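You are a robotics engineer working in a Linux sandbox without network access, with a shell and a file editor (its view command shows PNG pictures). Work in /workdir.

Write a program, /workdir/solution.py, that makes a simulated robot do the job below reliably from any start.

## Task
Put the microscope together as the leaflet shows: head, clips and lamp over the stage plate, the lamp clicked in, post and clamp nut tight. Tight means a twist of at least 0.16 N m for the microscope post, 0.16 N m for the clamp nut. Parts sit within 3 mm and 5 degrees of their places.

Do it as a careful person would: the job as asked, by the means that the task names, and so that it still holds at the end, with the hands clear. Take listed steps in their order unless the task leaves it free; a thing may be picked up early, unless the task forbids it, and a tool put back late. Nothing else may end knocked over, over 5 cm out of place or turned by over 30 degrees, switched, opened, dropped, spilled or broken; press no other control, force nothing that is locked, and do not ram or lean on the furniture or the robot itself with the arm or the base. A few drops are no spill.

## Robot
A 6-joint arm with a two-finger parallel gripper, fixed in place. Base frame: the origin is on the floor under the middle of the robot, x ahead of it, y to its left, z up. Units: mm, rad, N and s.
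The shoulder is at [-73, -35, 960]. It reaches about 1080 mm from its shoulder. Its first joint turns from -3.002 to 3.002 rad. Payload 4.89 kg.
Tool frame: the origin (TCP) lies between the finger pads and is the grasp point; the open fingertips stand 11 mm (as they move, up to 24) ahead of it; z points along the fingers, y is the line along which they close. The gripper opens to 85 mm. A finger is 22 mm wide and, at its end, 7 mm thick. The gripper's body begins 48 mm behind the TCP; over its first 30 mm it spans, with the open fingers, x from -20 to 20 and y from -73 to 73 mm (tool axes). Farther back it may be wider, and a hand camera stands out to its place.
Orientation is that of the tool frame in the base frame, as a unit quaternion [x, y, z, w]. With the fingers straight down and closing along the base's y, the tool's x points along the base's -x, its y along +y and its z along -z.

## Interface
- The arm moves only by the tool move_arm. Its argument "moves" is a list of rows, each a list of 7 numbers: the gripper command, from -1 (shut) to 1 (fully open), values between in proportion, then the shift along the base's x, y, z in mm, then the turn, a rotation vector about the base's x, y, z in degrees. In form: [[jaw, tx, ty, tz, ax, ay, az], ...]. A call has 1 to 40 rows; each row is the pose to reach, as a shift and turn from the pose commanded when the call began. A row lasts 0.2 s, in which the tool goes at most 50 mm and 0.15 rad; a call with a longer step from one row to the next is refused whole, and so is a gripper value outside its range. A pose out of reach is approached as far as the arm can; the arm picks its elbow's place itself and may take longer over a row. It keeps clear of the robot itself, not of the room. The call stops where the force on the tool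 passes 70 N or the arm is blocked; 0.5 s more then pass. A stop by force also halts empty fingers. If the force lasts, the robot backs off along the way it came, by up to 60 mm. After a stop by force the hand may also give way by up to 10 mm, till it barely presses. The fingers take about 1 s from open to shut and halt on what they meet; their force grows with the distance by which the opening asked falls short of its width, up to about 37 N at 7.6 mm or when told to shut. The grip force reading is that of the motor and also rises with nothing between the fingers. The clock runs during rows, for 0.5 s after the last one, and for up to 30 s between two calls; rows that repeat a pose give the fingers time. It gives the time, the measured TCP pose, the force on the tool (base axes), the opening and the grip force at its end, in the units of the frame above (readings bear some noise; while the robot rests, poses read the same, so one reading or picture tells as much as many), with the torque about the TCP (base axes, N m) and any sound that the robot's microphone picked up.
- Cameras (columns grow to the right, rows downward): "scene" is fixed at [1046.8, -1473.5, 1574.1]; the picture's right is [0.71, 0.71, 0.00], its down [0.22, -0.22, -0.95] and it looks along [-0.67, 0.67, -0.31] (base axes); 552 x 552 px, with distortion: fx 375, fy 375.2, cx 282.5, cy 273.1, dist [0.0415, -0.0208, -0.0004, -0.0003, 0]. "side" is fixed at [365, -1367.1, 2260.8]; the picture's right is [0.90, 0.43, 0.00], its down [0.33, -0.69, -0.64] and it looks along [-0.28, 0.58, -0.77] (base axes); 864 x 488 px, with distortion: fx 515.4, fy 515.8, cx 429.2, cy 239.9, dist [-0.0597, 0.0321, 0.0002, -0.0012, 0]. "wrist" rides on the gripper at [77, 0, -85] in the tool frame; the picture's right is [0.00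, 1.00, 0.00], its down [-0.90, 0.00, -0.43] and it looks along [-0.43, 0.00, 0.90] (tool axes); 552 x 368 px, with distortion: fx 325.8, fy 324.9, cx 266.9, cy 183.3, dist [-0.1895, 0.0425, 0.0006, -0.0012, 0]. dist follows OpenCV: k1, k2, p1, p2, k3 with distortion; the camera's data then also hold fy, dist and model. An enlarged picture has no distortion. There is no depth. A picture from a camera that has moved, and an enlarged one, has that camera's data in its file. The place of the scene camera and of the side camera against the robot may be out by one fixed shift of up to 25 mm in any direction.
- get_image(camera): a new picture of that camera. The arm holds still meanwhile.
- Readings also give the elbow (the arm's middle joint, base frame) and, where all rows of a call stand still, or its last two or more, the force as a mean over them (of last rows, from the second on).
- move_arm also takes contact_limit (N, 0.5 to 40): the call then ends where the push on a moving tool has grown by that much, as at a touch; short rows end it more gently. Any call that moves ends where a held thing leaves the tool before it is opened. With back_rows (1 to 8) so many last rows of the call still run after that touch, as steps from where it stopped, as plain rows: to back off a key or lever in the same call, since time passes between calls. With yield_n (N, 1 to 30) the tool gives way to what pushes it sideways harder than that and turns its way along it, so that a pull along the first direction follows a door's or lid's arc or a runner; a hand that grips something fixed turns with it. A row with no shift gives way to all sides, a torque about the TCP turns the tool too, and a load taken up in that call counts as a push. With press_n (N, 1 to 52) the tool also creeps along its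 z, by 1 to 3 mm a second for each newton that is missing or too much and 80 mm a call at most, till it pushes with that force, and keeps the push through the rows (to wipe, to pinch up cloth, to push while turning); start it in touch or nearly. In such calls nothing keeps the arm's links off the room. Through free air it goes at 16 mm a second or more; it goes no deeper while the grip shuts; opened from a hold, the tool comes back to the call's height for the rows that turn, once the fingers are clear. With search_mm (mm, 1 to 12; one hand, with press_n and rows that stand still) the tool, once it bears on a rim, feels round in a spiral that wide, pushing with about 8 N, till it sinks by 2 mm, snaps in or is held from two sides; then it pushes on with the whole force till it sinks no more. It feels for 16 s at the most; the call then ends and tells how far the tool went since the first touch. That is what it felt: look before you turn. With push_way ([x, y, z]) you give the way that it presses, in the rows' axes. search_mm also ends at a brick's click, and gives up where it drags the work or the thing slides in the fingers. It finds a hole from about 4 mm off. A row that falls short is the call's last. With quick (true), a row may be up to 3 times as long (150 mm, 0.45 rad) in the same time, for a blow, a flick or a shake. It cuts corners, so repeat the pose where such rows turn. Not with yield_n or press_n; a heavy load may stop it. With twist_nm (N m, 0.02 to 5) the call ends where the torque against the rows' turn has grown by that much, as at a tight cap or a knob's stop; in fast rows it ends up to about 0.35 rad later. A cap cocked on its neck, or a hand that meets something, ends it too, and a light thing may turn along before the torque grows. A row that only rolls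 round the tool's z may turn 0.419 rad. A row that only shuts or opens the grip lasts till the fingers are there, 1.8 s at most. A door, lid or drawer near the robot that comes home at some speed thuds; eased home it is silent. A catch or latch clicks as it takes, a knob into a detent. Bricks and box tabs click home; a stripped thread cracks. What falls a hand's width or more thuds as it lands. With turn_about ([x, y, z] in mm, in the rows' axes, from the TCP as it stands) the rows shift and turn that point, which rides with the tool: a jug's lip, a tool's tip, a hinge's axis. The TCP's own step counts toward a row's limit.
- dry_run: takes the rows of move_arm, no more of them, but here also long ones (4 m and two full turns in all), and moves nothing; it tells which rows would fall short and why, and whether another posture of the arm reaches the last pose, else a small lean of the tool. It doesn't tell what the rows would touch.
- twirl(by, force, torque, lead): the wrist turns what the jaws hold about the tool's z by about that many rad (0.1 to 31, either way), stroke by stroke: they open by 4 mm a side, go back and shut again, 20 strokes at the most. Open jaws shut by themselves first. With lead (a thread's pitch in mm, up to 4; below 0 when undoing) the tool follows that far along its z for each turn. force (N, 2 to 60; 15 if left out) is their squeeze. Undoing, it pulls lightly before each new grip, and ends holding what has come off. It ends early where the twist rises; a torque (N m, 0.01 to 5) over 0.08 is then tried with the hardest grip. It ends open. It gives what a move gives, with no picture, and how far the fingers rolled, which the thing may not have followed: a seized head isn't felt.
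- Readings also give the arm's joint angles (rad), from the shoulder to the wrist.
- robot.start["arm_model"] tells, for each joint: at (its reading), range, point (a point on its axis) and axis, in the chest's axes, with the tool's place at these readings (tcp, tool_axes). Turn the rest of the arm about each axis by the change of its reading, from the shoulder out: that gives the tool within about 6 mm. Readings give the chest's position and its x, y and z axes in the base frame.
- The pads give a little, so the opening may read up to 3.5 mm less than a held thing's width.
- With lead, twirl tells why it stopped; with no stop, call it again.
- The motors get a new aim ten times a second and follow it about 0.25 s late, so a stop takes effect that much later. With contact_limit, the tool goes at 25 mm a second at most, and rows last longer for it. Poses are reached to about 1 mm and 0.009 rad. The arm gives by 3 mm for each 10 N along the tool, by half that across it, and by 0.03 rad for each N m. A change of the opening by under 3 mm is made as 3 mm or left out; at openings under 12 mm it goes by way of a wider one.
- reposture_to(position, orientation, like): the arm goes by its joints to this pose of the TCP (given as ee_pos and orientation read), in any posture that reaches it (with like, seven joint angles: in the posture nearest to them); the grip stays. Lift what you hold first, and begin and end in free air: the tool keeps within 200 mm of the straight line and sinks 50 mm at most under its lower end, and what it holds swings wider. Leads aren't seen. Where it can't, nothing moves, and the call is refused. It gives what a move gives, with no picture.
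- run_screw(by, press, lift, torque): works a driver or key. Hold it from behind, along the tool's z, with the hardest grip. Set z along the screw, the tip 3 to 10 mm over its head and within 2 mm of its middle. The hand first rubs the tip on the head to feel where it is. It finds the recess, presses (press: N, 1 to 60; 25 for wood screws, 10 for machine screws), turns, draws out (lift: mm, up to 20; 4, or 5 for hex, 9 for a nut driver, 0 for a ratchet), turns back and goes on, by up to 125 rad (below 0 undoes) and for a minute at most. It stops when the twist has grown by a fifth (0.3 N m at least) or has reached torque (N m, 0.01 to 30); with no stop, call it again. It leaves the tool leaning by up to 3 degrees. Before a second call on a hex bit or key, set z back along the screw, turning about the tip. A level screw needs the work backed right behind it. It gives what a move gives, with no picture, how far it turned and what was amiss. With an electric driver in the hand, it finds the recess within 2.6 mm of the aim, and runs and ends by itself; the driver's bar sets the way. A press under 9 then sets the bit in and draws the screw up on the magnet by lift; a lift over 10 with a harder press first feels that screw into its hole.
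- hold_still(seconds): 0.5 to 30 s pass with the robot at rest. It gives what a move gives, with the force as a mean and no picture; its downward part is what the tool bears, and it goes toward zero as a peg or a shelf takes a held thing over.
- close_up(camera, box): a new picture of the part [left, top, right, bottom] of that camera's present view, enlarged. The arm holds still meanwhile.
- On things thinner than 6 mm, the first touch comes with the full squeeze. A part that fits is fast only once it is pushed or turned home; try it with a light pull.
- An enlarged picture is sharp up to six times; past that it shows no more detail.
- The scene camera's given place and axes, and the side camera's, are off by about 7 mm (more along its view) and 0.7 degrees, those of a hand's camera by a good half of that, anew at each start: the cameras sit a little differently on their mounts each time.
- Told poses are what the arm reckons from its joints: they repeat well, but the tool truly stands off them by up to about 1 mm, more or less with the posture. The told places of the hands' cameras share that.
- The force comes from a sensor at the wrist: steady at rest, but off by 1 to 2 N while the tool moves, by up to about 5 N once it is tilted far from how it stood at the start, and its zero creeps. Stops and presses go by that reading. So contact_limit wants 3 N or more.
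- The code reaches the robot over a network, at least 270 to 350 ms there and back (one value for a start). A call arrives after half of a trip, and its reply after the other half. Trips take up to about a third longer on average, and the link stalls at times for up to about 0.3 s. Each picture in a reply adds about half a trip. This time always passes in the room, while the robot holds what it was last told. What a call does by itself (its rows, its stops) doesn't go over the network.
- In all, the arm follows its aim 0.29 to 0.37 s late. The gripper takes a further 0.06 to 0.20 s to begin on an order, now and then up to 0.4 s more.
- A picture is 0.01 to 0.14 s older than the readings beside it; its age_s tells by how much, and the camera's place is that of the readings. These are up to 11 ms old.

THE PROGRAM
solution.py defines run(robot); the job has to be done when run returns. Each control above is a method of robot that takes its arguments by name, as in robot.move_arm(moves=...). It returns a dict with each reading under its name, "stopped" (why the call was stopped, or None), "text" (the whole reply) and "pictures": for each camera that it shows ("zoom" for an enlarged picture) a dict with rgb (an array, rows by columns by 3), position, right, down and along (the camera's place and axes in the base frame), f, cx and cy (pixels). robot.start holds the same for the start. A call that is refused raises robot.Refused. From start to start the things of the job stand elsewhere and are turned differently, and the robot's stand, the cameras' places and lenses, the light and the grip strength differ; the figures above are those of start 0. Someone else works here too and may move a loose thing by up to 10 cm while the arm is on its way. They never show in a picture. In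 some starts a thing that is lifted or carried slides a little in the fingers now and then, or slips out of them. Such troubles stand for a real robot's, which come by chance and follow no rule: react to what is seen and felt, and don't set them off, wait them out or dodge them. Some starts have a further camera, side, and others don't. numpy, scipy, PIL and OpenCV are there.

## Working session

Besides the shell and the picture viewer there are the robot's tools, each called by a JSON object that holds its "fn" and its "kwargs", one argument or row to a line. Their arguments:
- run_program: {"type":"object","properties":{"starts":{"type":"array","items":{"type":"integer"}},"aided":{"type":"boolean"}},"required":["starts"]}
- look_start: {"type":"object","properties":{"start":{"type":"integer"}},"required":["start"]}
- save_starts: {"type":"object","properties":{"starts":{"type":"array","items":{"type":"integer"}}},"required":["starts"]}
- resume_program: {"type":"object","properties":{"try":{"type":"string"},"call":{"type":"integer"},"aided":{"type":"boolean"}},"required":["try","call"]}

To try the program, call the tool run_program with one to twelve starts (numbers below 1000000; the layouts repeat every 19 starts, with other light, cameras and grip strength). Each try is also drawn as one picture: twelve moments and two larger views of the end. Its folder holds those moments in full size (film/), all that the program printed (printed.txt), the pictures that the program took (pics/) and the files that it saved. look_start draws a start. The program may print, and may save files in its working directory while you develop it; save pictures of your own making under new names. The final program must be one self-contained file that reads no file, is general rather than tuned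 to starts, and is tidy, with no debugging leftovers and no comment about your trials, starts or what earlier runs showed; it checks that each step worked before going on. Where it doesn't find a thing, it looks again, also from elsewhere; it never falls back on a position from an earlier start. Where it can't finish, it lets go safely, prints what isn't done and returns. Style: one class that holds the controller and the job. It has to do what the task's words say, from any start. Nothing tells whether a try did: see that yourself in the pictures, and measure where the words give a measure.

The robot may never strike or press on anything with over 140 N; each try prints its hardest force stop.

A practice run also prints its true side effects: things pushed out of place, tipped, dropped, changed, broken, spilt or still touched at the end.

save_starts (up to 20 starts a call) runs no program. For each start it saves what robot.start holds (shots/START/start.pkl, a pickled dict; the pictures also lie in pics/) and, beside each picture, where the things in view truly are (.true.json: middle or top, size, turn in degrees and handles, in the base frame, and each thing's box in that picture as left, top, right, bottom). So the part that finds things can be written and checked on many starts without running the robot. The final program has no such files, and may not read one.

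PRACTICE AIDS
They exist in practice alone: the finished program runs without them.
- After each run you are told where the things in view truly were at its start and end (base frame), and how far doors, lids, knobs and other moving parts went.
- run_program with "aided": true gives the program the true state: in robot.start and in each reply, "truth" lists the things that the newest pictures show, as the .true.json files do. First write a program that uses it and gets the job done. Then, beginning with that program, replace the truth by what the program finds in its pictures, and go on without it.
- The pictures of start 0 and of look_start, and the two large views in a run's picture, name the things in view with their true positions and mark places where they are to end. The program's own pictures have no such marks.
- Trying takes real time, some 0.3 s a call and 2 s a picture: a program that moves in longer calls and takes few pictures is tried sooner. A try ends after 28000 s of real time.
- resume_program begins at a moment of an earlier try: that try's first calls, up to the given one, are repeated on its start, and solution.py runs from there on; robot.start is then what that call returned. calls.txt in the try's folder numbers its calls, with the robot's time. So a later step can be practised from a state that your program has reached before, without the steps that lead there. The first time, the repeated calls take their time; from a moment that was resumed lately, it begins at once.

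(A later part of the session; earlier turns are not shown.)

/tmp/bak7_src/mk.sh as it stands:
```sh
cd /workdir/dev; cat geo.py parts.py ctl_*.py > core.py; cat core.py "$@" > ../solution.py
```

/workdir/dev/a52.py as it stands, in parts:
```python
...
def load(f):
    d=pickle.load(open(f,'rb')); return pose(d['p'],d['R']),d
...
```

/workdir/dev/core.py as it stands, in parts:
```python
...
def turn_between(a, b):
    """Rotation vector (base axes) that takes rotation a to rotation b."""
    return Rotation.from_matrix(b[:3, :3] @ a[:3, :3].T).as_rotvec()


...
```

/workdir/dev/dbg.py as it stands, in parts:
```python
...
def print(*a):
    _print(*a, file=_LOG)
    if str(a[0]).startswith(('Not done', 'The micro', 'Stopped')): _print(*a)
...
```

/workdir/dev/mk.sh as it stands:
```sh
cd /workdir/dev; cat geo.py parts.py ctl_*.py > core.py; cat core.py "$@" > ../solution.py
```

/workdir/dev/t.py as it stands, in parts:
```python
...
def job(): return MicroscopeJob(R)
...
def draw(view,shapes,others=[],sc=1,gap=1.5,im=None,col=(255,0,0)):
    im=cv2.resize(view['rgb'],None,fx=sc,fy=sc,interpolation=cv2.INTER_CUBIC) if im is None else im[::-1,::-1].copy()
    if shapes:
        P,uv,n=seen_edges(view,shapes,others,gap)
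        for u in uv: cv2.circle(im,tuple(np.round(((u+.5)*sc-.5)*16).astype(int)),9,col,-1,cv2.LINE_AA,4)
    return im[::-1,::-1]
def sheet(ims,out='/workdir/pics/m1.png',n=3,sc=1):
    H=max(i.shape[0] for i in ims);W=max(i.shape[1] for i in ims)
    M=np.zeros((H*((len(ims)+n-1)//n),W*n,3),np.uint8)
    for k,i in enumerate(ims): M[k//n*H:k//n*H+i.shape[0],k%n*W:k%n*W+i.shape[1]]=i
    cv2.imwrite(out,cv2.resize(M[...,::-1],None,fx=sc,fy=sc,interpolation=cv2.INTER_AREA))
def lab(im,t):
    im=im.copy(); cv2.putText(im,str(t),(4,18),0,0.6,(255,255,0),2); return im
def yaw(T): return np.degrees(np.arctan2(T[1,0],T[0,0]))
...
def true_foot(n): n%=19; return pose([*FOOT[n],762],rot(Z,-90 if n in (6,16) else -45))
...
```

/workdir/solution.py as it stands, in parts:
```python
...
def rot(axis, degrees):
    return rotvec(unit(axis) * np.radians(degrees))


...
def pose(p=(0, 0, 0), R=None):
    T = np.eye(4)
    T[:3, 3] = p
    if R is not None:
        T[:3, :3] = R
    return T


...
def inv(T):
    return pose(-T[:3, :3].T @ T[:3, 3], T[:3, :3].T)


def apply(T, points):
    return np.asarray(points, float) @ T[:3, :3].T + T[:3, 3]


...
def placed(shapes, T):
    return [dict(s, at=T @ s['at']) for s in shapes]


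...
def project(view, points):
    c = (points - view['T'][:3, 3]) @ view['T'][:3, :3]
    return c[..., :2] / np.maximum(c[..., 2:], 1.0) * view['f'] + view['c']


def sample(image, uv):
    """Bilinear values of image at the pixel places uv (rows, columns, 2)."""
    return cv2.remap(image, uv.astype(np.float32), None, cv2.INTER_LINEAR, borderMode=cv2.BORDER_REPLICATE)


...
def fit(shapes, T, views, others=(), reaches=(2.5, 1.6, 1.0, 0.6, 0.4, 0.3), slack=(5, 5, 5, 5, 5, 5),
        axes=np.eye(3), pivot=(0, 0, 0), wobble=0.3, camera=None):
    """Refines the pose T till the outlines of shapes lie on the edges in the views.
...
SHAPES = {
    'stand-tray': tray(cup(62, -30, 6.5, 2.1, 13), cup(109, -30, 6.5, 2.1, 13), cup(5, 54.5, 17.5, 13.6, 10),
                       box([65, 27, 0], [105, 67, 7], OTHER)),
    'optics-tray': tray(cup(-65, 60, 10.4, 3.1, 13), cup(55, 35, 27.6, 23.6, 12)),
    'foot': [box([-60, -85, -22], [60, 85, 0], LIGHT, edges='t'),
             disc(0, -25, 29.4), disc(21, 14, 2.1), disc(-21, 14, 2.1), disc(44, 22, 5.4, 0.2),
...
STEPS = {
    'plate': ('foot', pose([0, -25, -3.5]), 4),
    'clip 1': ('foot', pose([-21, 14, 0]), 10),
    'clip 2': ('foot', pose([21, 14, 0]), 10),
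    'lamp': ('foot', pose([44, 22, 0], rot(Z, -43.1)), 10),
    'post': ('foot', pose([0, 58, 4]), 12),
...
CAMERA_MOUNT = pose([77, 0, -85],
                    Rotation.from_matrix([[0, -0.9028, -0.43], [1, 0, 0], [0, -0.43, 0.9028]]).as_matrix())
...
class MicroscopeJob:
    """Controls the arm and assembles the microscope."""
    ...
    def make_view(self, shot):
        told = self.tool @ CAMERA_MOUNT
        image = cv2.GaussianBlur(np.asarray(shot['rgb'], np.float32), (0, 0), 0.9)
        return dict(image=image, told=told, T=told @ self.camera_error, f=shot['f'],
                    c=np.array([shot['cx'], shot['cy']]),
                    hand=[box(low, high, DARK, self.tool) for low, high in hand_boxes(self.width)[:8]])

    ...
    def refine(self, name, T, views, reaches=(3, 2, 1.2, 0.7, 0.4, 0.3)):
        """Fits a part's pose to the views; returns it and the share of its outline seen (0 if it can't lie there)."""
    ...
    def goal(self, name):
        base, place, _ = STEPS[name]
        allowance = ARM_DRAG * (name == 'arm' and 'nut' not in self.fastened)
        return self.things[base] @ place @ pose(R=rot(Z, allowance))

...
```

```bash
cd /workdir/dev; cat geo.py; cat ctl_4.py
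```

```text
"""Assembles a microscope from its parts with a six-joint arm and the camera on its wrist.

Each part is modelled by a few turned shapes and boxes, found by colour, and measured by fitting its outline to
pictures. Grips and regrips are planned round the measured parts; each step is checked by sight and by feel.
"""
import contextlib
import functools
import itertools

import cv2
import numpy as np
from scipy import ndimage
from scipy.spatial import KDTree
from scipy.spatial.transform import Rotation

X, Y, Z = np.eye(3)
OTHER, DARK, LIGHT, CHROME, STRAY_DARK = range(5)  # the colours of shapes, and the classes of pixels


# -------------------------------------------------------------------- poses


def unit(v):
    v = np.asarray(v, float)
    return v / np.linalg.norm(v, axis=-1, keepdims=True)


def rotvec(v):
    return cv2.Rodrigues(np.asarray(v, float))[0]


def rot(axis, degrees):
    return rotvec(unit(axis) * np.radians(degrees))


def swing(a, b):
    """The least rotation that takes direction a to direction b."""
    a, b = unit(a), unit(b)
    axis = np.cross(a, b)
    if np.linalg.norm(axis) < 1e-9:
        axis = np.cross(a, Y if abs(a[1]) < 0.9 else X)
    return rotvec(unit(axis) * np.arccos(np.clip(a @ b, -1, 1)))


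def turn_between(a, b):
    """Rotation vector (base axes) that takes rotation a to rotation b."""
    return Rotation.from_matrix(b[:3, :3] @ a[:3, :3].T).as_rotvec()


def pose(p=(0, 0, 0), R=None):
    T = np.eye(4)
    T[:3, 3] = p
    if R is not None:
        T[:3, :3] = R
    return T


def about(point, degrees):
    """The turn about the upright through point."""
    return pose(point, rot(Z, degrees)) @ pose(-point)


def level(T):
    """T set upright by the least turn."""
    return pose(T[:3, 3], swing(T[:3, 2], Z) @ T[:3, :3])


def tilt_of(T):
    """The angle in degrees between the z of T and the upright."""
    return np.degrees(np.arccos(np.clip(T[2, 2], -1, 1)))


def inv(T):
    return pose(-T[:3, :3].T @ T[:3, 3], T[:3, :3].T)


def apply(T, points):
    return np.asarray(points, float) @ T[:3, :3].T + T[:3, 3]


# -------------------------------------------------------------------- shapes


def lathe(profile, colour, at=None, rims=(), limbs=()):
    """A turned shape from (radius, height) pairs, running counter-clockwise round the material.

    rims and limbs index the corners and sides whose outlines are sharp enough to measure by."""
    return dict(profile=np.array(profile, float), colour=colour, at=pose() if at is None else at,
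                rims=rims, limbs=limbs)


def box(low, high, colour, at=None, edges=''):
    """A box; edges holds 't' for those round its top, 'b' its bottom and 'v' the upright ones."""
    return dict(low=np.array(low, float), high=np.array(high, float), colour=colour,
                at=pose() if at is None else at, edges=edges)


def placed(shapes, T):
    return [dict(s, at=T @ s['at']) for s in shapes]


def circle(r, z, gap):
    a = np.linspace(0, 2 * np.pi, max(12, int(2 * np.pi * r / gap)), endpoint=False)
    return np.c_[r * np.cos(a), r * np.sin(a), np.full(len(a), z)]


def surface(shapes, gap=2.5):
    """Points about gap mm apart all over the shapes."""
    def spaced(a, b):
        return np.linspace(a, b, 2 + int(np.linalg.norm(b - a) / gap))

    clouds = []
    for s in shapes:
        if 'profile' in s:
            sides = zip(s['profile'], s['profile'][1:])
            points = np.vstack([circle(r, z, gap) for a, b in sides for r, z in spaced(a, b)])
        else:
            points = np.stack(np.meshgrid(*map(spaced, s['low'], s['high'])), axis=-1).reshape(-1, 3)
            points = points[np.any((points == s['low']) | (points == s['high']), axis=1)]
        clouds.append(apply(s['at'], points))
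    points = np.vstack(clouds)
    return points[np.unique(np.round(points / (0.4 * gap)), axis=0, return_index=True)[1]]


def cast(shapes, eye, points):
    """First hit of the rays from eye through points: fraction of the way, and colour (-1: none)."""
    best = np.full(len(points), np.inf)
    colour = np.full(len(points), -1)
    with np.errstate(all='ignore'):
        for s in shapes:
            R = s['at'][:3, :3]
            o = (eye - s['at'][:3, 3]) @ R
            d = (points - eye) @ R
            if 'profile' in s:
                (r0, z0), (r1, z1) = s['profile'][:-1].T[:, :, None], s['profile'][1:].T[:, :, None]
                z1 = np.where(z1 == z0, z0 + 0.01, z1)
                k = (r1 - r0) / (z1 - z0)
                ro = r0 + k * (o[2] - z0)
                a = d[:, 0] ** 2 + d[:, 1] ** 2 - (k * d[:, 2]) ** 2
                b = d[:, :2] @ o[:2] - k * ro * d[:, 2]
                root = np.sqrt(b * b - a * (o[:2] @ o[:2] - ro * ro))
                t = np.stack([(-b - root) / a, (-b + root) / a])
                u = (o[2] + t * d[:, 2] - z0) / (z1 - z0)
                t = np.where((u >= 0) & (u <= 1) & (t > 0), t, np.inf).min(axis=(0, 1))
            else:
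                ta, tb = (s['low'] - o) / d, (s['high'] - o) / d
                near, far = np.minimum(ta, tb).max(axis=1), np.maximum(ta, tb).min(axis=1)
                t = np.where((near <= far) & (near > 0), near, np.inf)
            colour[t < best] = s['colour']
            best = np.minimum(best, t)
    return best, colour


def outline(shapes, eye, gap):
    """Points and tangents along the edges and limbs of shapes, about gap mm apart, as seen from eye."""
    points, tangents = [], []

    def line(a, b, T):
        n = max(2, int(np.linalg.norm(b - a) / gap))
        points.append(apply(T, a + np.outer((np.arange(n) + 1) / (n + 1), b - a)))
        tangents.append(np.tile(T[:3, :3] @ unit(b - a), (n, 1)))

    for s in shapes:
        T = s['at']
        if 'profile' in s:
            o = (eye - T[:3, 3]) @ T[:3, :3]
            for i in s['rims']:
                rim = circle(*s['profile'][i], gap)
                points.append(apply(T, rim))
                tangents.append(unit(np.cross(Z, rim)) @ T[:3, :3].T)
            for i in s['limbs']:
                (r0, z0), (r1, z1) = s['profile'][i:i + 2]
                c = (r0 + (r1 - r0) * (o[2] - z0) / (z1 - z0)) / (np.hypot(o[0], o[1]) + 1e-9)
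                if abs(c) < 0.9:
                    for a in np.arctan2(o[1], o[0]) + np.array([1, -1]) * np.arccos(c):
                        e = np.array([np.cos(a), np.sin(a), 0])
                        line(e * r0 + Z * z0, e * r1 + Z * z1, T)
        else:
            (x0, y0, z0), (x1, y1, z1) = s['low'], s['high']
            ring = np.array([[x0, y0, 0], [x1, y0, 0], [x1, y1, 0], [x0, y1, 0], [x0, y0, 0]])
            for a, b in zip(ring, ring[1:]):
                for kind, p, q in (('t', a + Z * z1, b + Z * z1), ('b', a + Z * z0, b + Z * z0),
                                   ('v', a + Z * z0, a + Z * z1)):
                    if kind in s['edges']:
                        line(p, q, T)
    if not points:
        return np.zeros((0, 3)), np.zeros((0, 3))
    return np.vstack(points), np.vstack(tangents)


# -------------------------------------------------------------------- measuring in pictures


def project(view, points):
    c = (points - view['T'][:3, 3]) @ view['T'][:3, :3]
    return c[..., :2] / np.maximum(c[..., 2:], 1.0) * view['f'] + view['c']


def sample(image, uv):
    """Bilinear values of image at the pixel places uv (rows, columns, 2)."""
    return cv2.remap(image, uv.astype(np.float32), None, cv2.INTER_LINEAR, borderMode=cv2.BORDER_REPLICATE)


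def seen_edges(view, shapes, others, gap):
    """The visible outline points of shapes, with their pixels and unit normals in the picture."""
    eye = view['T'][:3, 3]
    points, tangents = outline(shapes, eye, gap)
    uv = project(view, points)
    h, w = view['image'].shape[:2]
    keep = (uv[:, 0] > 4) & (uv[:, 0] < w - 5) & (uv[:, 1] > 4) & (uv[:, 1] < h - 5)
    keep &= (1 - cast(shapes + others, eye, points)[0]) * np.linalg.norm(points - eye, axis=1) < 0.8
    along = unit(project(view, points + 0.2 * tangents) - uv + 1e-9)
    return points[keep], uv[keep], np.c_[-along[:, 1], along[:, 0]][keep]


def edge_offsets(view, uv, normal, reach):
    """Signed distance in pixels to the nearest clear edge along each normal, and its strength."""
    steps = np.arange(-np.ceil(reach) - 2, np.ceil(reach) + 2.1, 0.5)
    across = uv[:, None] + steps[None, :, None] * normal[:, None]
    side = np.c_[normal[:, 1], -normal[:, 0]][:, None] * 1.5
    values = sum(sample(view['image'], across + k * side) for k in (-1, 0, 1)) / 3
    slope = np.linalg.norm(values[:, 4:] - values[:, :-4], axis=2) / 2
    steps = steps[3:-3]
    left, mid, right = slope[:, :-2], slope[:, 1:-1], slope[:, 2:]
    merit = ((mid >= left) & (mid > right)) * np.sqrt(np.minimum(mid, 25)) * np.exp(-(steps / reach) ** 2)
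    rows, i = np.arange(len(uv)), merit.argmax(axis=1)
    left, mid, right = left[rows, i], mid[rows, i], right[rows, i]
    fine = np.clip(0.5 * (left - right) / (left - 2 * mid + right - 1e-6), -0.5, 0.5)
    return steps[i] + 0.5 * fine, mid * (merit[rows, i] > 0)


def fit(shapes, T, views, others=(), reaches=(2.5, 1.6, 1.0, 0.6, 0.4, 0.3), slack=(5, 5, 5, 5, 5, 5),
        axes=np.eye(3), pivot=(0, 0, 0), wobble=0.3, camera=None):
    """Refines the pose T till the outlines of shapes lie on the edges in the views.

    slack is how far T may be off, in mm along and degrees about axes; wobble how far each view's
    place may be. With camera (the mount's error so far) that is refined too. Returns the pose,
    the share of the outline that found an edge, the mount's error, and each view's own shift."""
    prior = np.r_[slack[:3], np.radians(slack[3:]), [10, 10, 15], np.radians([1, 1, 1]), [wobble] * 3 * len(views)]
    prior = 1 / prior ** 2
    total, support = np.zeros(len(prior)), 0.0
    for reach in reaches:
        centre, rows, offsets, weights, scales = apply(T, pivot), [], [], [], []
        for i, view in enumerate(views):
            at = view['T'] if camera is None else view['told'] @ camera
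            view = dict(view, T=pose(total[12 + 3 * i:15 + 3 * i]) @ at)
            px = view['f'] / np.linalg.norm(centre - at[:3, 3])
            hidden = list(others) + view.get('hand', [])
            points, uv, normal = seen_edges(view, placed(shapes, T), hidden, max(0.7, 3 / px))
            if len(points) < 5:
                continue
            offset, strength = edge_offsets(view, uv, normal, max(1.6, reach * px))
            c = apply(inv(view['T']), points)
            slope = np.c_[normal, -np.sum(normal * c[:, :2], axis=1) / c[:, 2]] * view['f'] / c[:, 2:]
            world = slope @ at[:3, :3].T
            row = np.zeros((len(points), len(prior)))
            row[:, :6] = np.c_[world @ axes, np.cross(points - centre, world) @ axes]
            if camera is not None:
                row[:, 6:12] = -np.c_[slope, np.cross(c, slope)]
            row[:, 12 + 3 * i:15 + 3 * i] = -world
            rows.append(row)
            offsets.append(offset)
            weights.append(np.clip((strength - 1.2) / 4, 0, 1))
            scales.append(np.tile([max(0.6, 0.4 * reach * px), max(1.0, 0.25 * px)], (len(points), 1)))
        if not rows:
            return T, 0.0, camera, total[12:].reshape(-1, 3)
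        J, offset, weight, scale = np.vstack(rows), np.concatenate(offsets), np.concatenate(weights), np.vstack(scales)
        step = np.zeros(len(prior))
        for _ in range(6):
            w = weight / (1 + ((offset - J @ step) / scale[:, 0]) ** 2) ** 2 / scale[:, 0] ** 2 / 3
            step = np.linalg.solve((J.T * w) @ J + np.diag(prior), (J.T * w) @ offset - prior * total)
        total += step
        support = float(np.mean(weight * (np.abs(offset - J @ step) < scale[:, 1])))
        T = pose(centre + axes @ step[:3], rotvec(axes @ step[3:6])) @ pose(-centre) @ T
        if camera is not None:
            camera = camera @ pose(step[6:9], rotvec(step[9:12]))
    return T, support, camera, total[12:].reshape(-1, 3)


def from_above(view, image, height, low, high, cell):
    """The image laid onto a level plane; rows run along y and columns along x."""
    x, y = np.meshgrid(np.arange(low[0], high[0], cell), np.arange(low[1], high[1], cell))
    uv = project(view, np.dstack([x, y, np.full(x.shape, height)]))
    return cv2.remap(image, uv.astype(np.float32), None, cv2.INTER_LINEAR)


def probes(shapes, count=50):
    """Three groups of (x, y, z, colour) rows: points on top of, all over and just beside the shapes."""
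    cloud, eye = surface(shapes), 1e4 * Z
    x, y = np.meshgrid(*(np.arange(cloud[:, i].min() - 6, cloud[:, i].max() + 6) for i in (0, 1)))
    share, colour = (a.reshape(x.shape) for a in cast(shapes, eye, np.c_[x.ravel(), y.ravel(), 0 * x.ravel()]))
    distance, nearest = ndimage.distance_transform_edt(colour < 0, return_indices=True)
    plain = STRAY_DARK if np.all(colour <= DARK) else CHROME
    table = np.dstack([x, y, 1e4 * (1 - share[tuple(nearest)]), np.where(colour < 0, plain, colour)])
    top, beside = table[ndimage.binary_erosion(colour > OTHER)], table[(distance > 3) & (distance < 5)]
    matt = [s for s in shapes if s['colour'] in (DARK, LIGHT)]
    body = np.pad(surface(matt), ((0, 0), (0, 1)), constant_values=OTHER) if matt else top
    return [rows[np.random.default_rng(0).permutation(len(rows))[:count]] for rows in (top, body, beside)]


def sweep(views, shapes, rests, area, size, cell=2.0):
    """Scored poses on the level area of this size at which the colours in the views suit the shapes."""
    pad = int(80 / cell)
    columns, rows = (int(length / cell) for length in size)
    x, y = np.meshgrid(*(cell * (np.arange(-pad, n + pad) - n / 2) for n in (columns, rows)))

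    @functools.cache
    def layer(colour, storey):
        points = apply(area, np.dstack([x, y, np.full(x.shape, 3.0 * storey)]))
        seen = np.array([sample(v['classes'][colour], project(v, points)) for v in views])
        return np.where(np.isfinite(seen).sum(axis=0) > 1, np.fmin.reduce(seen), 0)

    def match(group, R):
        shifts = np.round(group[:, :3] @ R.T / [cell, cell, 3]).astype(int) + [pad, pad, 0]
        return sum(layer(colour, storey)[j:j + rows, i:i + columns]
                   for (i, j, storey), colour in zip(shifts, group[:, 3])) / len(group)

    found = []
    for k, rest in enumerate(rests):
        top, body, beside = probes(placed(shapes, rest))
        for R in (rot(Z, yaw) for yaw in range(0, 360, 6)):
            score = np.sqrt(match(top, R)) * match(body, R) * (1 - 0.65 * match(beside, R))
            for j, i in np.argwhere((score > 0.36) & (score == ndimage.maximum_filter(score, 9))):
                place = [x[j + pad, i + pad], y[j + pad, i + pad], 0]
                found.append((float(score[j, i]) * (0.9 if k else 1.0), area @ pose(place, R) @ rest))
    return found


# -------------------------------------------------------------------- the kit


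def corners_of(boxes):
    """All corners of boxes given by their low and high ones."""
< truncated lines 334-424 >
...ead places that the hand can take."""
        centre = (points.min(axis=0) + points.max(axis=0)) / 2
        radius = np.linalg.norm(points - centre, axis=1).max() + 8
        bearing = np.degrees(np.arctan2(*(centre - self.shoulder)[1::-1]))
        cloud, blockers = self.obstacles()[::3], self.shapes_near(centre, 160, without)
        points = points[::1 + len(points) // 150]
        places = []
        for turn, slant, farther in itertools.product(range(-120, 121, 30), (8, 24, 38, 52), (0, 70)):
            T = self.viewpoint(centre, distance + farther, bearing + turn, slant)
            if self.clearance(T, cloud) > 14:
                eye = apply(T, CAMERA_MOUNT[:3, 3])
                seen = np.mean(cast(blockers, eye, points)[0] > 0.99)
                places.append((T, unit(eye - centre), seen - abs(slant - 24) / 150 - abs(turn) / 900 - farther / 300))
        if not places:
            raise Trouble('there is no place to look from')
        chosen = []
        for _ in range(count):
            chosen.append(max(places, key=lambda place: place[2] + min(
                [0.8] + [np.arccos(min(1, place[1] @ other[1])) + 0.1 * np.linalg.norm(turn_between(place[0], other[0]))
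                         for other in chosen])))
        way = sorted((place[0] for place in chosen), key=lambda T: self.posture(T)[0][3])
        roll = self.posture(self.tool)[0][3]
        if abs(self.posture(way[-1])[0][3] - roll) < abs(self.posture(way[0])[0][3] - roll):
            way.reverse()
        views = []
        for T in way:
            self.travel(T)
            views.append(self.picture(centre, radius))
        return views

    def fingertips_on(self, spot, motion):
        """The tool pose with most room in which an edge of the shut fingertips lies on spot and can go this motion."""
        cloud = self.obstacles()
        cloud = cloud[(cloud[:, 2] > spot[2] + 4) | (np.linalg.norm(cloud - spot, axis=1) > 55)][::2]
        best = (7, None)
        for lean, heading in itertools.product(sorted(range(-45, 46, 10), key=abs), range(0, 360, 15)):
            T = pose(spot, rot(Z, heading) @ rot(Y, lean) @ DOWN) @ pose([11 * np.sign(lean), 0, -tip(0)])
            ways = (T, motion @ T, pose(8 * Z) @ T @ pose(-40 * Z), pose(8 * Z) @ motion @ T @ pose(-40 * Z))
            if self.clearance(T, cloud) > best[0]:
                best = max(best, (min(12, *(self.clearance(U, cloud) for U in ways)), T), key=lambda way: way[0])
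        if best[1] is None:
            raise Trouble('the fingers cannot get at it', weight=4)
        return best[1]

    # ---------------------------------------------------------------- choosing a grip

    @staticmethod
    def grips(kind, T, makeshifts):
        """Ways to grip a part: the tool's pose in its frame with the fingertips on its axis, and the strip gripped."""
        found = []
        for i, (frame, low, high, width, turns) in enumerate(GRIPS[kind] + MAKESHIFTS[kind] * makeshifts):
            makeshift = i >= len(GRIPS[kind])
            up = (T @ frame)[2, :3]
            if LEVEL in turns:
                level_turn = np.degrees(np.arctan2(up[1], up[0]))
                turns = turns[:-1] + [level_turn, level_turn + 180] * bool(abs(up[2]) < 0.7)
            heights = np.linspace(low - 5, high + 5, 5) if makeshift else low + np.arange(0.15, 1.1, 0.3) * (high - low)
            for turn, lean, height in itertools.product(turns, np.arange(-180, 180, 7.5), heights):
                G = frame @ pose(height * Z, rot(Z, turn) @ rot(Y, lean) @ DOWN) @ pose(-tip(width) * Z)
                strip = apply(inv(G) @ frame, np.outer(np.arange(low, high, 0.5), Z))
                strip = strip[np.abs(strip[:, 0]) < 10, 2] - tip(width)
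                depth = min(strip.max() + 8 * abs(np.sin(np.radians(lean))), strip.min() + 32)
                if abs(lean) > 5 or height == heights[0]:
                    grip = dict(G=G, width=width, lean=lean, strip=strip, depth=depth, firm=width > 8 and not makeshift)
                    found.append(dict(grip, least=grip_cost(grip, depth)))
        return found

    def room(self, T, width, play, cloud):
        """How far the hand at T can go on along its z, opened by play a side and as far from all beside it."""
        boxes = hand_boxes(width)
        low, high = boxes[:, 0, :2] - play * 0.7, boxes[:, 1, :2] + play * 0.7
        low[:3, 1], high[4:7, 1] = width / 2 + 0.5, -width / 2 - 0.5
        high[:4, 1] += play
        low[4:8, 1] -= play
        low[8:], high[8:], boxes[8:, 1, 2] = boxes[8:, 0, :2] - 8, boxes[8:, 1, :2] + 8, boxes[8:, 1, 2] + 6
        x, y, z = apply(inv(T), cloud).T
        near = (np.abs(y) < high[:, 1].max()) & (z < np.where(np.abs(x) < 25, 65, -25))
        x, y, z = x[near], y[near], z[near]
        inside = (x > low[:, :1]) & (x < high[:, :1]) & (y > low[:, 1:]) & (y < high[:, 1:])
        ahead = np.where(inside, z - boxes[:, 1, 2:], 40).min(initial=40)
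        opened = apply(T, corners_of(hand_boxes(width + 2 * play)) + (tip(width) - tip(width + 2 * play)) * Z)
        return min(ahead, (opened[:, 2].min() - self.ground(T)) / -T[2, 2]) - 1.3 / -T[2, 2]

    def station(self, name, T, grips, aim='floor'):
        """A place where a part may be taken or put: its poses there, what is near, and how each grip would lean."""
        kind = kind_of(name)
        cloud = self.obstacles(name)
        away = np.linalg.norm(cloud[:, :2] - T[:2, 3], axis=1)
        cloud = cloud[(away < 160 + 2 * (cloud[:, 2] - self.floor)) & ((away < 65) | (np.arange(len(cloud)) % 3 == 0))]
        poses = np.array(spins(kind, T))
        tools = np.einsum('sij,gjk->gsik', poses[:, :3, :3], np.array([grip['G'][:3, :3] for grip in grips]))
        up = tools[..., 2, :]
        lean = (np.arccos(np.clip(-up[..., 2], -1, 1)) / 0.8) ** 2 + (up[..., 1] / 0.3) ** 2
        lean[(up[..., 2] > -0.4) | (np.abs(up[..., 1]) > 0.45)] = np.inf
        for tool in self.failed_grips:
            if np.linalg.norm(tool[:3, 3] - T[:3, 3]) < 2 * RADII[kind] + 20:
                lean += 1.5 * (np.einsum('gsik,ik->gs', tools, tool[:3, :3]) > 2.8)
        if aim == 'goal' and (name in FASTENED or not (self.seated(name) or self.bears(name))):
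            lean += np.array([[np.inf if not grip['firm'] or kind in SCREWED and grip['lean']
                               else (grip['lean'] / (40 if kind == 'lamp' else 20)) ** 2] for grip in grips])
        shifts = [0 * Z, 30 * Z] + [-36 * T[:3, 2] - 6 * Z] * (aim == 'flip')
        return dict(name=name, aim=aim, poses=poses, shifts=shifts, cloud=np.vstack([cloud, cloud[::3] - 15 * Z]),
                    lean=lean, known={}, reached=False)

    @staticmethod
    def blocks_sight(cloud, tool, target):
        """Whether a point of the cloud stands in the camera's line of sight to target."""
        way = unit(apply(tool, CAMERA_MOUNT[:3, 3]) - target)
        offsets = cloud[cloud[:, 2] > target[2] + 15] - target
        return np.any(np.sum(offsets ** 2, axis=1) - (offsets @ way) ** 2 < 50)

    def option(self, station, grips, i):
        """The best way to have the part in grip i at a station: cost, depth, play and the part's pose."""
        if i not in station['known']:
            grip, kind, ways = grips[i], kind_of(station['name']), []
            for P, lean in zip(station['poses'], station['lean'][i]):
                if lean < np.inf:
                    tool = P @ grip['G']
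                    spare = min(self.elbow_room(pose(shift) @ tool, hand_boxes(60)) for shift in station['shifts'])
                    if spare > 12:
                        blind = self.blocks_sight(station['cloud'], tool, apply(P, MIDDLES[kind]))
                        ways.append((lean + 6 / spare + 0.1 * self.posture(tool)[0][3] ** 2 + 1.5 * blind, P))
            best = (np.inf, (np.inf, 0, 0, None))
            for (cost, P), (play, risk) in itertools.product(sorted(ways, key=lambda way: way[0]), PLAYS):
                if cost + risk + grip['least'] < best[0] - 0.1:
                    near = np.vstack([station['cloud'], apply(P, CLOUDS[kind][::2])])
                    depth = min(self.room(P @ grip['G'], grip['width'], play, near), grip['depth'])
                    if cost + risk + grip_cost(grip, depth) < best[0]:
                        best = (cost + risk + grip_cost(grip, depth), (cost + risk, depth, play, P))
            station['known'][i] = best[1]
        return station['known'][i]

    def link(self, a, b, grips, limit):
        """The best move of a part from station a to b in one grip, if there is one that costs less than limit."""
        bounds = a['lean'].min(axis=1) + b['lean'].min(axis=1) + [grip['least'] for grip in grips]
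        best = None
        for i in np.argsort(bounds):
            if bounds[i] >= limit - 0.3:
                break
            take = self.option(a, grips, i)
            if take[0] + b['lean'][i].min() + grip_cost(grips[i], take[1]) < limit:
                put = self.option(b, grips, i)
                depth = min(take[1], put[1])
                cost = take[0] + put[0] + grip_cost(grips[i], depth)
                if cost < limit:
                    limit = cost
                    best = dict(grips[i], name=b['name'], aim=b['aim'], cost=cost, G=grips[i]['G'] @ pose(depth * Z),
                                depth=depth, take=take[3], take_play=take[2], put=put[3], put_play=put[2])
        return best

    def lay_bys(self, name, rests, shun=None):
        """Poses in which a part may be set down, in these rests, at the freest spot of each tray."""
        kind, cloud = kind_of(name), self.obstacles(name)[::2]
        poses = []
        for tray_pose in (self.things[tray_name] for tray_name in TRAYS if tray_name in self.things):
            spots = apply(tray_pose, list(itertools.product(range(-100, 101, 10), range(-60, 61, 10), [0])))
            gaps = np.linalg.norm(spots[:, None, :2] - cloud[:, :2], axis=2)
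            free = (gaps - 0.4 * (cloud[:, 2] - self.floor)).min(axis=1)
            far = np.maximum(0, np.linalg.norm((spots - self.shoulder)[:, :2], axis=1) - 720)
            if shun is not None:
                free[np.linalg.norm((spots - shun)[:, :2], axis=1) < 125] = -np.inf
            best = spots[np.argmax(free - far / 5)]
            for rest in rests if free.max() > -np.inf else ():
                alike = kind in ROUND and abs(rest[2, 2]) > 0.99
                poses += [pose(best, rot(Z, yaw)) @ rest for yaw in range(0, 360, 360 if alike else 30)]
        plan = KDTree(cloud[:, :2])
        return [P for P in poses if plan.query(apply(P, CLOUDS[kind][::3])[:, :2])[0].min() > 6]

    def ends(self, name, goal):
        """Where the way of a part ends for now: at goal or, for one that lies badly, where it is turned over."""
        kind, tilt = kind_of(name), tilt_of(self.things[name])
        if kind == 'clip' and tilt > 125:
            return [(P, 'flip') for P in self.lay_bys(name, [pose(-28 * Y) @ resting(kind, rot(X, FLIP_ANGLE), 6)])]
        if kind in TOPPLES and tilt > TOPPLES[kind][0]:
            return [(P, 'floor') for P in self.lay_bys(name, TOPPLES[kind][1])]
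        return [(goal, 'goal')]

    def stopovers(self, name):
        """Where a part may be set down on its way, no less upright than it is."""
        rests = [rest for rest in floor_rests(kind_of(name)) if rest[2, 2] > self.things[name][2, 2] - 0.2]
        places = [(P, 'floor') for P in self.lay_bys(name, rests)]
        if name == 'lamp' and 'optics-tray' in self.things:
            holder = self.things['optics-tray'] @ pose(LAMP_HOLDER)
            places += [(holder @ pose(R=rot(Z, yaw)), 'holder') for yaw in range(0, 360, 30)]
        return places

    def route(self, name, goal, limit):
        """The first move of the shortest way for a part toward goal, in moves that each cost less than limit."""
        grips = self.grips(kind_of(name), self.things[name], limit > EASY)
        ends = [self.station(name, P, grips, aim) for P, aim in self.ends(name, goal)]
        reached = [(0.0, self.station(name, self.things[name], grips), None)]
        best, total = None, np.inf
        for count in range(1 if self.locked(name) else 4):
            if count == 1:
                unreached = [self.station(name, P, grips, aim) for P, aim in self.stopovers(name)]
            if count:
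                before, reached = sorted(reached, key=lambda way: way[0]), []
                for (cost, a, first), b in itertools.product(before, unreached):
                    move = not b['reached'] and self.link(a, b, grips, min(limit, total - 2))
                    if move:
                        b['reached'] = True
                        reached.append((cost + move['cost'] + 2 * (b['aim'] == 'holder'), b, first or move))
            for (cost, a, first), end in itertools.product(reached, ends):
                move = self.link(a, end, grips, min(limit, total - cost - 0.2))
                if move:
                    best, total = first or move, cost + move['cost']
            if total < (np.inf if count else 7):
                break
        return best

    def aside(self, name, shun, limit):
        """A move that sets a part down, as it lies, well away from the point shun, if there is one."""
        kind, T = kind_of(name), self.things[name]
        grips = self.grips(kind, T, limit > EASY)
        start, best = self.station(name, T, grips), None
        rests = [rest for rest in floor_rests(kind) if abs(rest[2, 2] - T[2, 2]) < 0.2]
        for P in self.lay_bys(name, rests + [resting(kind, T[:3, :3], 2)] * (limit > EASY), shun):
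            bound = best['cost'] - 0.2 if best else limit + 1.5
            best = self.link(start, self.station(name, P, grips), grips, bound) or best
        return best

    def plan(self, name, goal):
        """The next move to make for a part; where it is hemmed in, that of a loose neighbour."""
        move = self.route(name, goal, EASY)
        if move:
            return move
        here = self.cloud(name)[::4]
        gaps = {other: np.linalg.norm(self.cloud(other)[::4, None] - here, axis=2).min()
                for other in self.loose() if other != name}
        neighbours = sorted((other for other in gaps if gaps[other] < 60), key=gaps.get)
        for others in [[other] for other in neighbours] + [neighbours] * (len(neighbours) > 1):
            hidden = {other: self.things.pop(other) for other in others}
            helps = self.route(name, goal, EASY)
            self.things.update(hidden)
            for other in others if helps else ():
                self.locate(other)
                move = self.aside(other, here.mean(axis=0), EASY)
                if move:
                    return move
        move = self.route(name, goal, HARD)
        if not move and not self.locked(name):
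            move = self.aside(name, here.mean(axis=0), HARD)
        if not move:
            raise Trouble('there is no way to grip it', weight=2)
        return move
```

```bash
cd /workdir/runs; ls 061_start255/pics | grep png | head -40 | tr '\n' ' '; cat /tmp/m2.py; python3 /tmp/m2.py 061_start255 326 352 /workdir/pics/m1.png
```

```text
000_scene.png 000_side.png 000_wrist.png 002_zoom.png 005_zoom.png 007_zoom.png 010_zoom.png 012_zoom.png 015_zoom.png 017_zoom.png 020_zoom.png 023_zoom.png 026_zoom.png 029_zoom.png 032_zoom.png 034_zoom.png 037_zoom.png 040_zoom.png 043_zoom.png 045_zoom.png 048_zoom.png 052_zoom.png 056_zoom.png 059_zoom.png 060_zoom.png 068_zoom.png 071_zoom.png 073_zoom.png 076_zoom.png 078_zoom.png 082_zoom.png 086_zoom.png 089_zoom.png 090_zoom.png 097_zoom.png 100_zoom.png 102_zoom.png 104_zoom.png 107_zoom.png 110_zoom.png import sys, glob, os
from PIL import Image, ImageDraw
d, lo, hi, out = sys.argv[1], int(sys.argv[2]), int(sys.argv[3]), sys.argv[4]
fs = [f for f in sorted(glob.glob(d+'/pics/*.png')) if lo <= int(os.path.basename(f).split('_')[0]) <= hi]
W,H=276,184; cols=6; rows=(len(fs)+cols-1)//cols
M=Image.new('RGB',(W*cols,H*rows))
for i,f in enumerate(fs):
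    im=Image.open(f).convert('RGB').resize((W,H)); ImageDraw.Draw(im).text((3,3),os.path.basename(f)[:3],fill=(255,0,0)); M.paste(im,(W*(i%cols),H*(i//cols)))
M.save(out)
```

```bash
cd /workdir/dev; sh mk.sh >/dev/null; cp bak11/solution.py ../solution.py; cat > tp.py <<'EOF'
from t import *
def lp(j,f,w=60):
    d=json.load(open(f[:-4]+'.json')); rgb=cv2.imread(f)[...,::-1].copy()
    C=pose(d['position'],Rotation.from_matrix(np.c_[d['right'],d['down'],d['along']]).as_matrix())
    j.tool=C@inv(CAMERA_MOUNT); j.width=w
    v=MicroscopeJob.make_view(j,dict(d,rgb=rgb)); v['rgb']=rgb; v['name']=f.split('/')[-1][:3]; return v
def pics(run,lo,hi): return [f for f in sorted(glob.glob(f'/workdir/runs/{run}/pics/*_zoom.png')) if lo<=int(f.split('/')[-1][:3])<=hi]
def prep(run,n,lo=3,hi=20):
    j=job(); j.camera_error=pose()
    vs=[lp(j,f,85) for f in pics(run,lo,hi)]
    F,s,cam,sh=fit(SHAPES['foot'],true_foot(n),vs,reaches=(16,12,12,8,8,5,5,3,3,2,2,1.2,.8,.5,.3,.3),slack=(20,20,20,.01,.01,5),camera=pose())
    print('cal',s,F[:3,3],yaw(F),len(vs))
    j.camera_error=cam; j.things={'foot':F}; j.floor=F[2,3]-22
    vs=[lp(j,f,85) for f in pics(run,lo,hi)]
    P=apply(F,[[[45,-40,0],[-45,-40,0],[-40,40,0],[0,25,0],[35,50,0]]])
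    j.white=np.median([sample(v['image'],project(v,P)) for v in vs],axis=(0,1,2))/[1,.97,.88]
    return j
EOF
cat > e1.py <<'EOF'
from tp import *
run='061_start255'
j=prep(run,255)
for n in list(STEPS)[:6]:
    j.things[n]=j.goal(n); j.fitted.add(n); j.done.append(n)
vs=[lp(j,f) for f in pics(run,338,350)]
G=j.goal('arm')
ims=[lab(draw(v,placed(SHAPES['arm'],G)),v['name']) for v in vs]
sheet(ims[:6])
for dz in range(0,24,2):
    out=[]
    for turn in (-15,-9,-3,0,3,9,15):
        T,s=j.refine('arm',G@pose(dz*Z,rot(Z,turn)),vs[:2])
        D=inv(G)@T
        out.append(f'{s:.2f}/{D[2,3]:4.1f}/{yaw(D):5.1f}')
    print(dz,*out)
EOF
time python3 e1.py
```

```text
cal 0.9601494669914246 [321.56 591.22 762.42] -44.970425353594784 7
0 0.17/ 0.1/-16.1 0.19/ 1.1/ -9.3 0.20/-1.0/ -4.3 0.18/ 2.2/ -0.1 0.23/ 1.3/  3.4 0.24/ 0.2/  7.1 0.19/ 0.5/ 15.2
2 0.18/ 2.1/-14.6 0.18/ 1.3/ -9.8 0.19/ 0.1/ -3.9 0.19/ 2.3/  0.1 0.22/ 2.3/  3.6 0.23/ 3.2/  8.5 0.21/ 2.0/ 15.5
4 0.18/ 1.6/-15.5 0.18/ 3.1/ -8.6 0.20/ 0.8/ -3.9 0.21/ 3.5/  0.7 0.21/ 1.4/  2.4 0.21/ 5.9/ 10.8 0.20/ 5.1/ 16.4
6 0.17/ 3.7/-14.6 0.17/ 4.1/ -8.8 0.18/ 3.4/ -3.3 0.22/ 3.8/  0.9 0.21/ 5.3/  2.8 0.20/ 8.3/ 10.4 0.18/ 4.2/ 15.7
8 0.17/ 8.2/-14.0 0.16/ 9.7/ -8.3 0.17/ 7.6/ -2.8 0.21/ 6.4/  0.1 0.22/ 7.7/  3.6 0.19/ 8.9/  9.7 0.17/ 7.6/ 14.7
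10 0.17/ 8.9/-15.1 0.18/10.2/ -7.9 0.17/10.0/ -4.2 0.21/ 9.9/ -1.7 0.22/ 9.5/  2.0 0.19/13.8/  9.2 0.17/11.1/ 16.2
12 0.16/12.4/-14.6 0.18/14.4/ -8.6 0.17/12.3/ -3.2 0.17/10.5/ -0.8 0.21/10.2/  1.1 0.20/13.1/  9.1 0.14/13.3/ 16.4
14 0.17/12.5/-14.9 0.16/13.7/ -8.8 0.18/13.2/ -2.9 0.18/10.1/ -1.0 0.19/10.3/  1.6 0.20/18.2/ 11.1 0.16/13.7/ 15.4
16 0.16/16.3/-15.8 0.18/16.1/ -9.7 0.18/13.9/ -5.2 0.18/14.8/ -0.8 0.21/15.4/  2.5 0.19/19.1/  9.9 0.18/15.6/ 13.2
18 0.16/17.6/-15.4 0.17/16.0/-10.1 0.18/17.0/ -3.6 0.16/15.1/ -1.9 0.19/16.6/  2.2 0.21/19.0/  8.3 0.17/18.9/ 14.4
20 0.15/18.6/-15.0 0.15/21.3/ -7.8 0.17/19.0/ -3.1 0.14/18.4/ -1.0 0.18/18.7/  2.9 0.20/20.7/  9.2 0.15/21.6/ 16.1
22 0.15/22.1/-14.5 0.17/21.3/-10.3 0.14/22.8/ -2.4 0.15/22.2/  1.1 0.19/21.0/  1.7 0.22/22.2/  9.5 0.14/22.6/ 15.2
real	0m6.846s
user	0m7.252s
sys	0m0.088s
```

View /workdir/pics/m1.png

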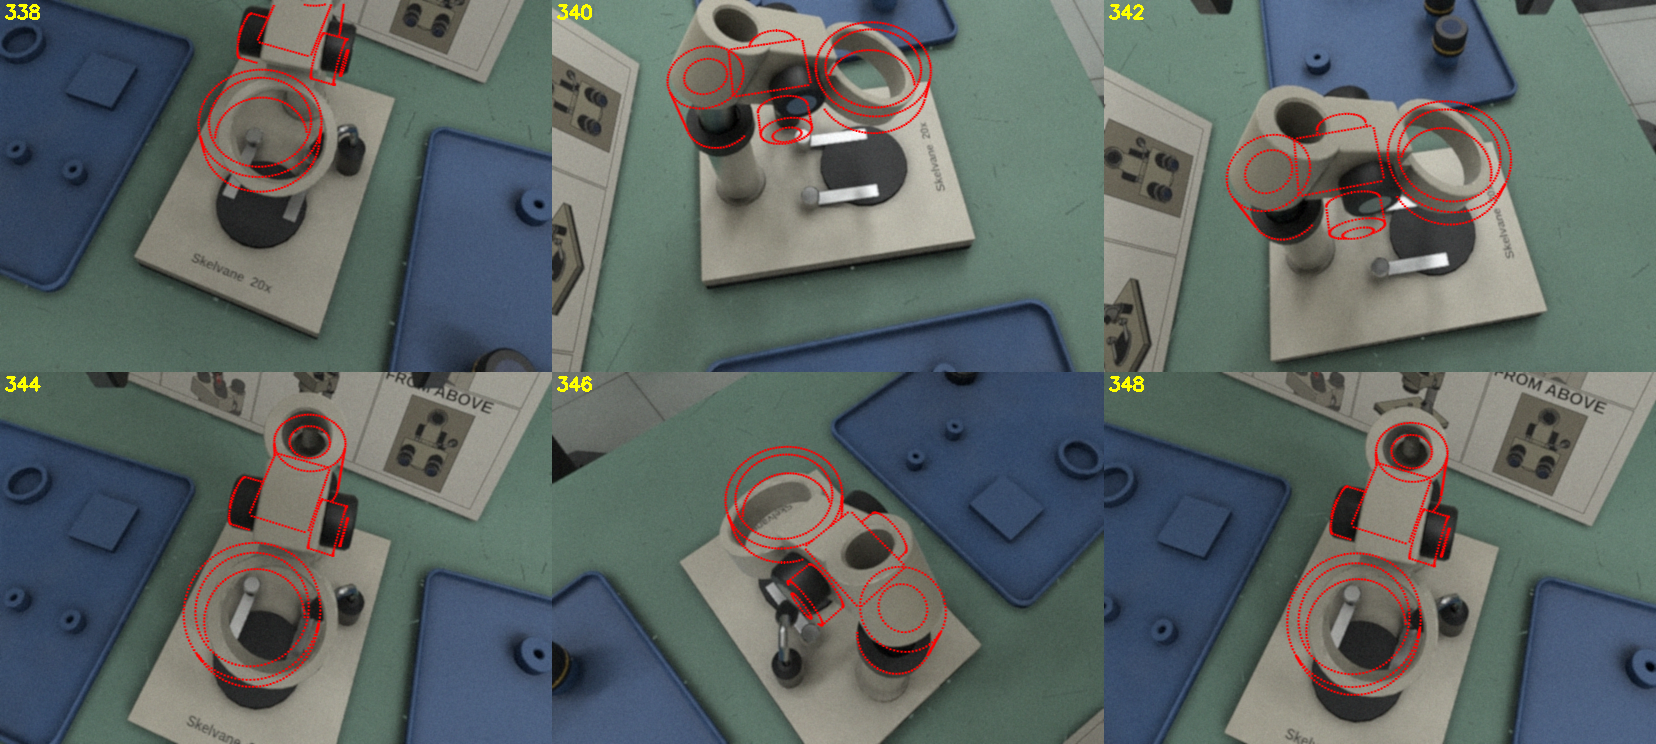

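```bash
cd /workdir/dev; cat > e2.py <<'EOF'
from tp import *
run='061_start255'
j=prep(run,255)
for n in list(STEPS)[:6]:
    j.things[n]=j.goal(n); j.fitted.add(n); j.done.append(n)
vs=[lp(j,f) for f in pics(run,338,350)]
G=j.goal('arm')
res=[]
t0=time.time()
for dz in (10,20,30,40):
  for tilt in (10,20,30):
    for turn in (-15,0,15):
        T,s=j.refine('arm',G@pose(dz*Z,rot(Z,turn)@rot(X,tilt)),vs[:3],(7,5,4,3,2,1.2,.7,.4,.3))
        D=inv(G)@T
        res.append((s,dz,tilt,turn,D,T))
res.sort(key=lambda r:-r[0]); print(time.time()-t0)
for s,dz,tilt,turn,D,T in res[:12]: print(f'{s:.2f}',dz,tilt,turn,D[:3,3],np.degrees(turn_between(pose(),D)))
T=res[0][-1]
sheet([lab(draw(v,placed(SHAPES['arm'],T)),v['name']) for v in vs][:6])
EOF
time python3 e2.py
```

```text
cal 0.9601494669914246 [321.56 591.22 762.42] -44.970425353594784 7
6.2843592166900635
0.42 30 20 0 [ 0.65 -0.53 34.72] [27.37  4.79  3.38]
0.40 40 30 0 [ 0.4  -0.24 35.38] [27.62  4.58  3.63]
0.33 40 20 0 [ 1.09 -0.6  33.98] [24.81  5.28  1.64]
0.32 30 30 15 [-0.22  1.37 35.03] [32.2   3.65 10.73]
0.31 30 30 0 [ 1.77  0.56 35.34] [29.87  2.85  1.31]
0.27 40 30 15 [ 0.22  0.2  36.49] [30.49  1.01 13.03]
0.25 20 20 0 [ 0.79  1.31 25.5 ] [22.2   3.93  1.56]
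0.22 30 10 0 [ 3.69  0.32 24.49] [10.67  3.83 -1.07]
0.22 20 10 0 [ 2.81  0.   13.21] [ 5.89  2.52 -0.44]
0.22 20 20 15 [ 2.59  0.27 24.37] [20.18 -3.15 10.65]
0.21 10 30 15 [-2.31 -2.5  12.16] [25.58  4.21 14.27]
0.21 40 30 -15 [ 1.08 -0.65 38.16] [ 27.88   0.23 -15.5 ]
real	0m7.362s
user	0m7.948s
sys	0m0.055s
```

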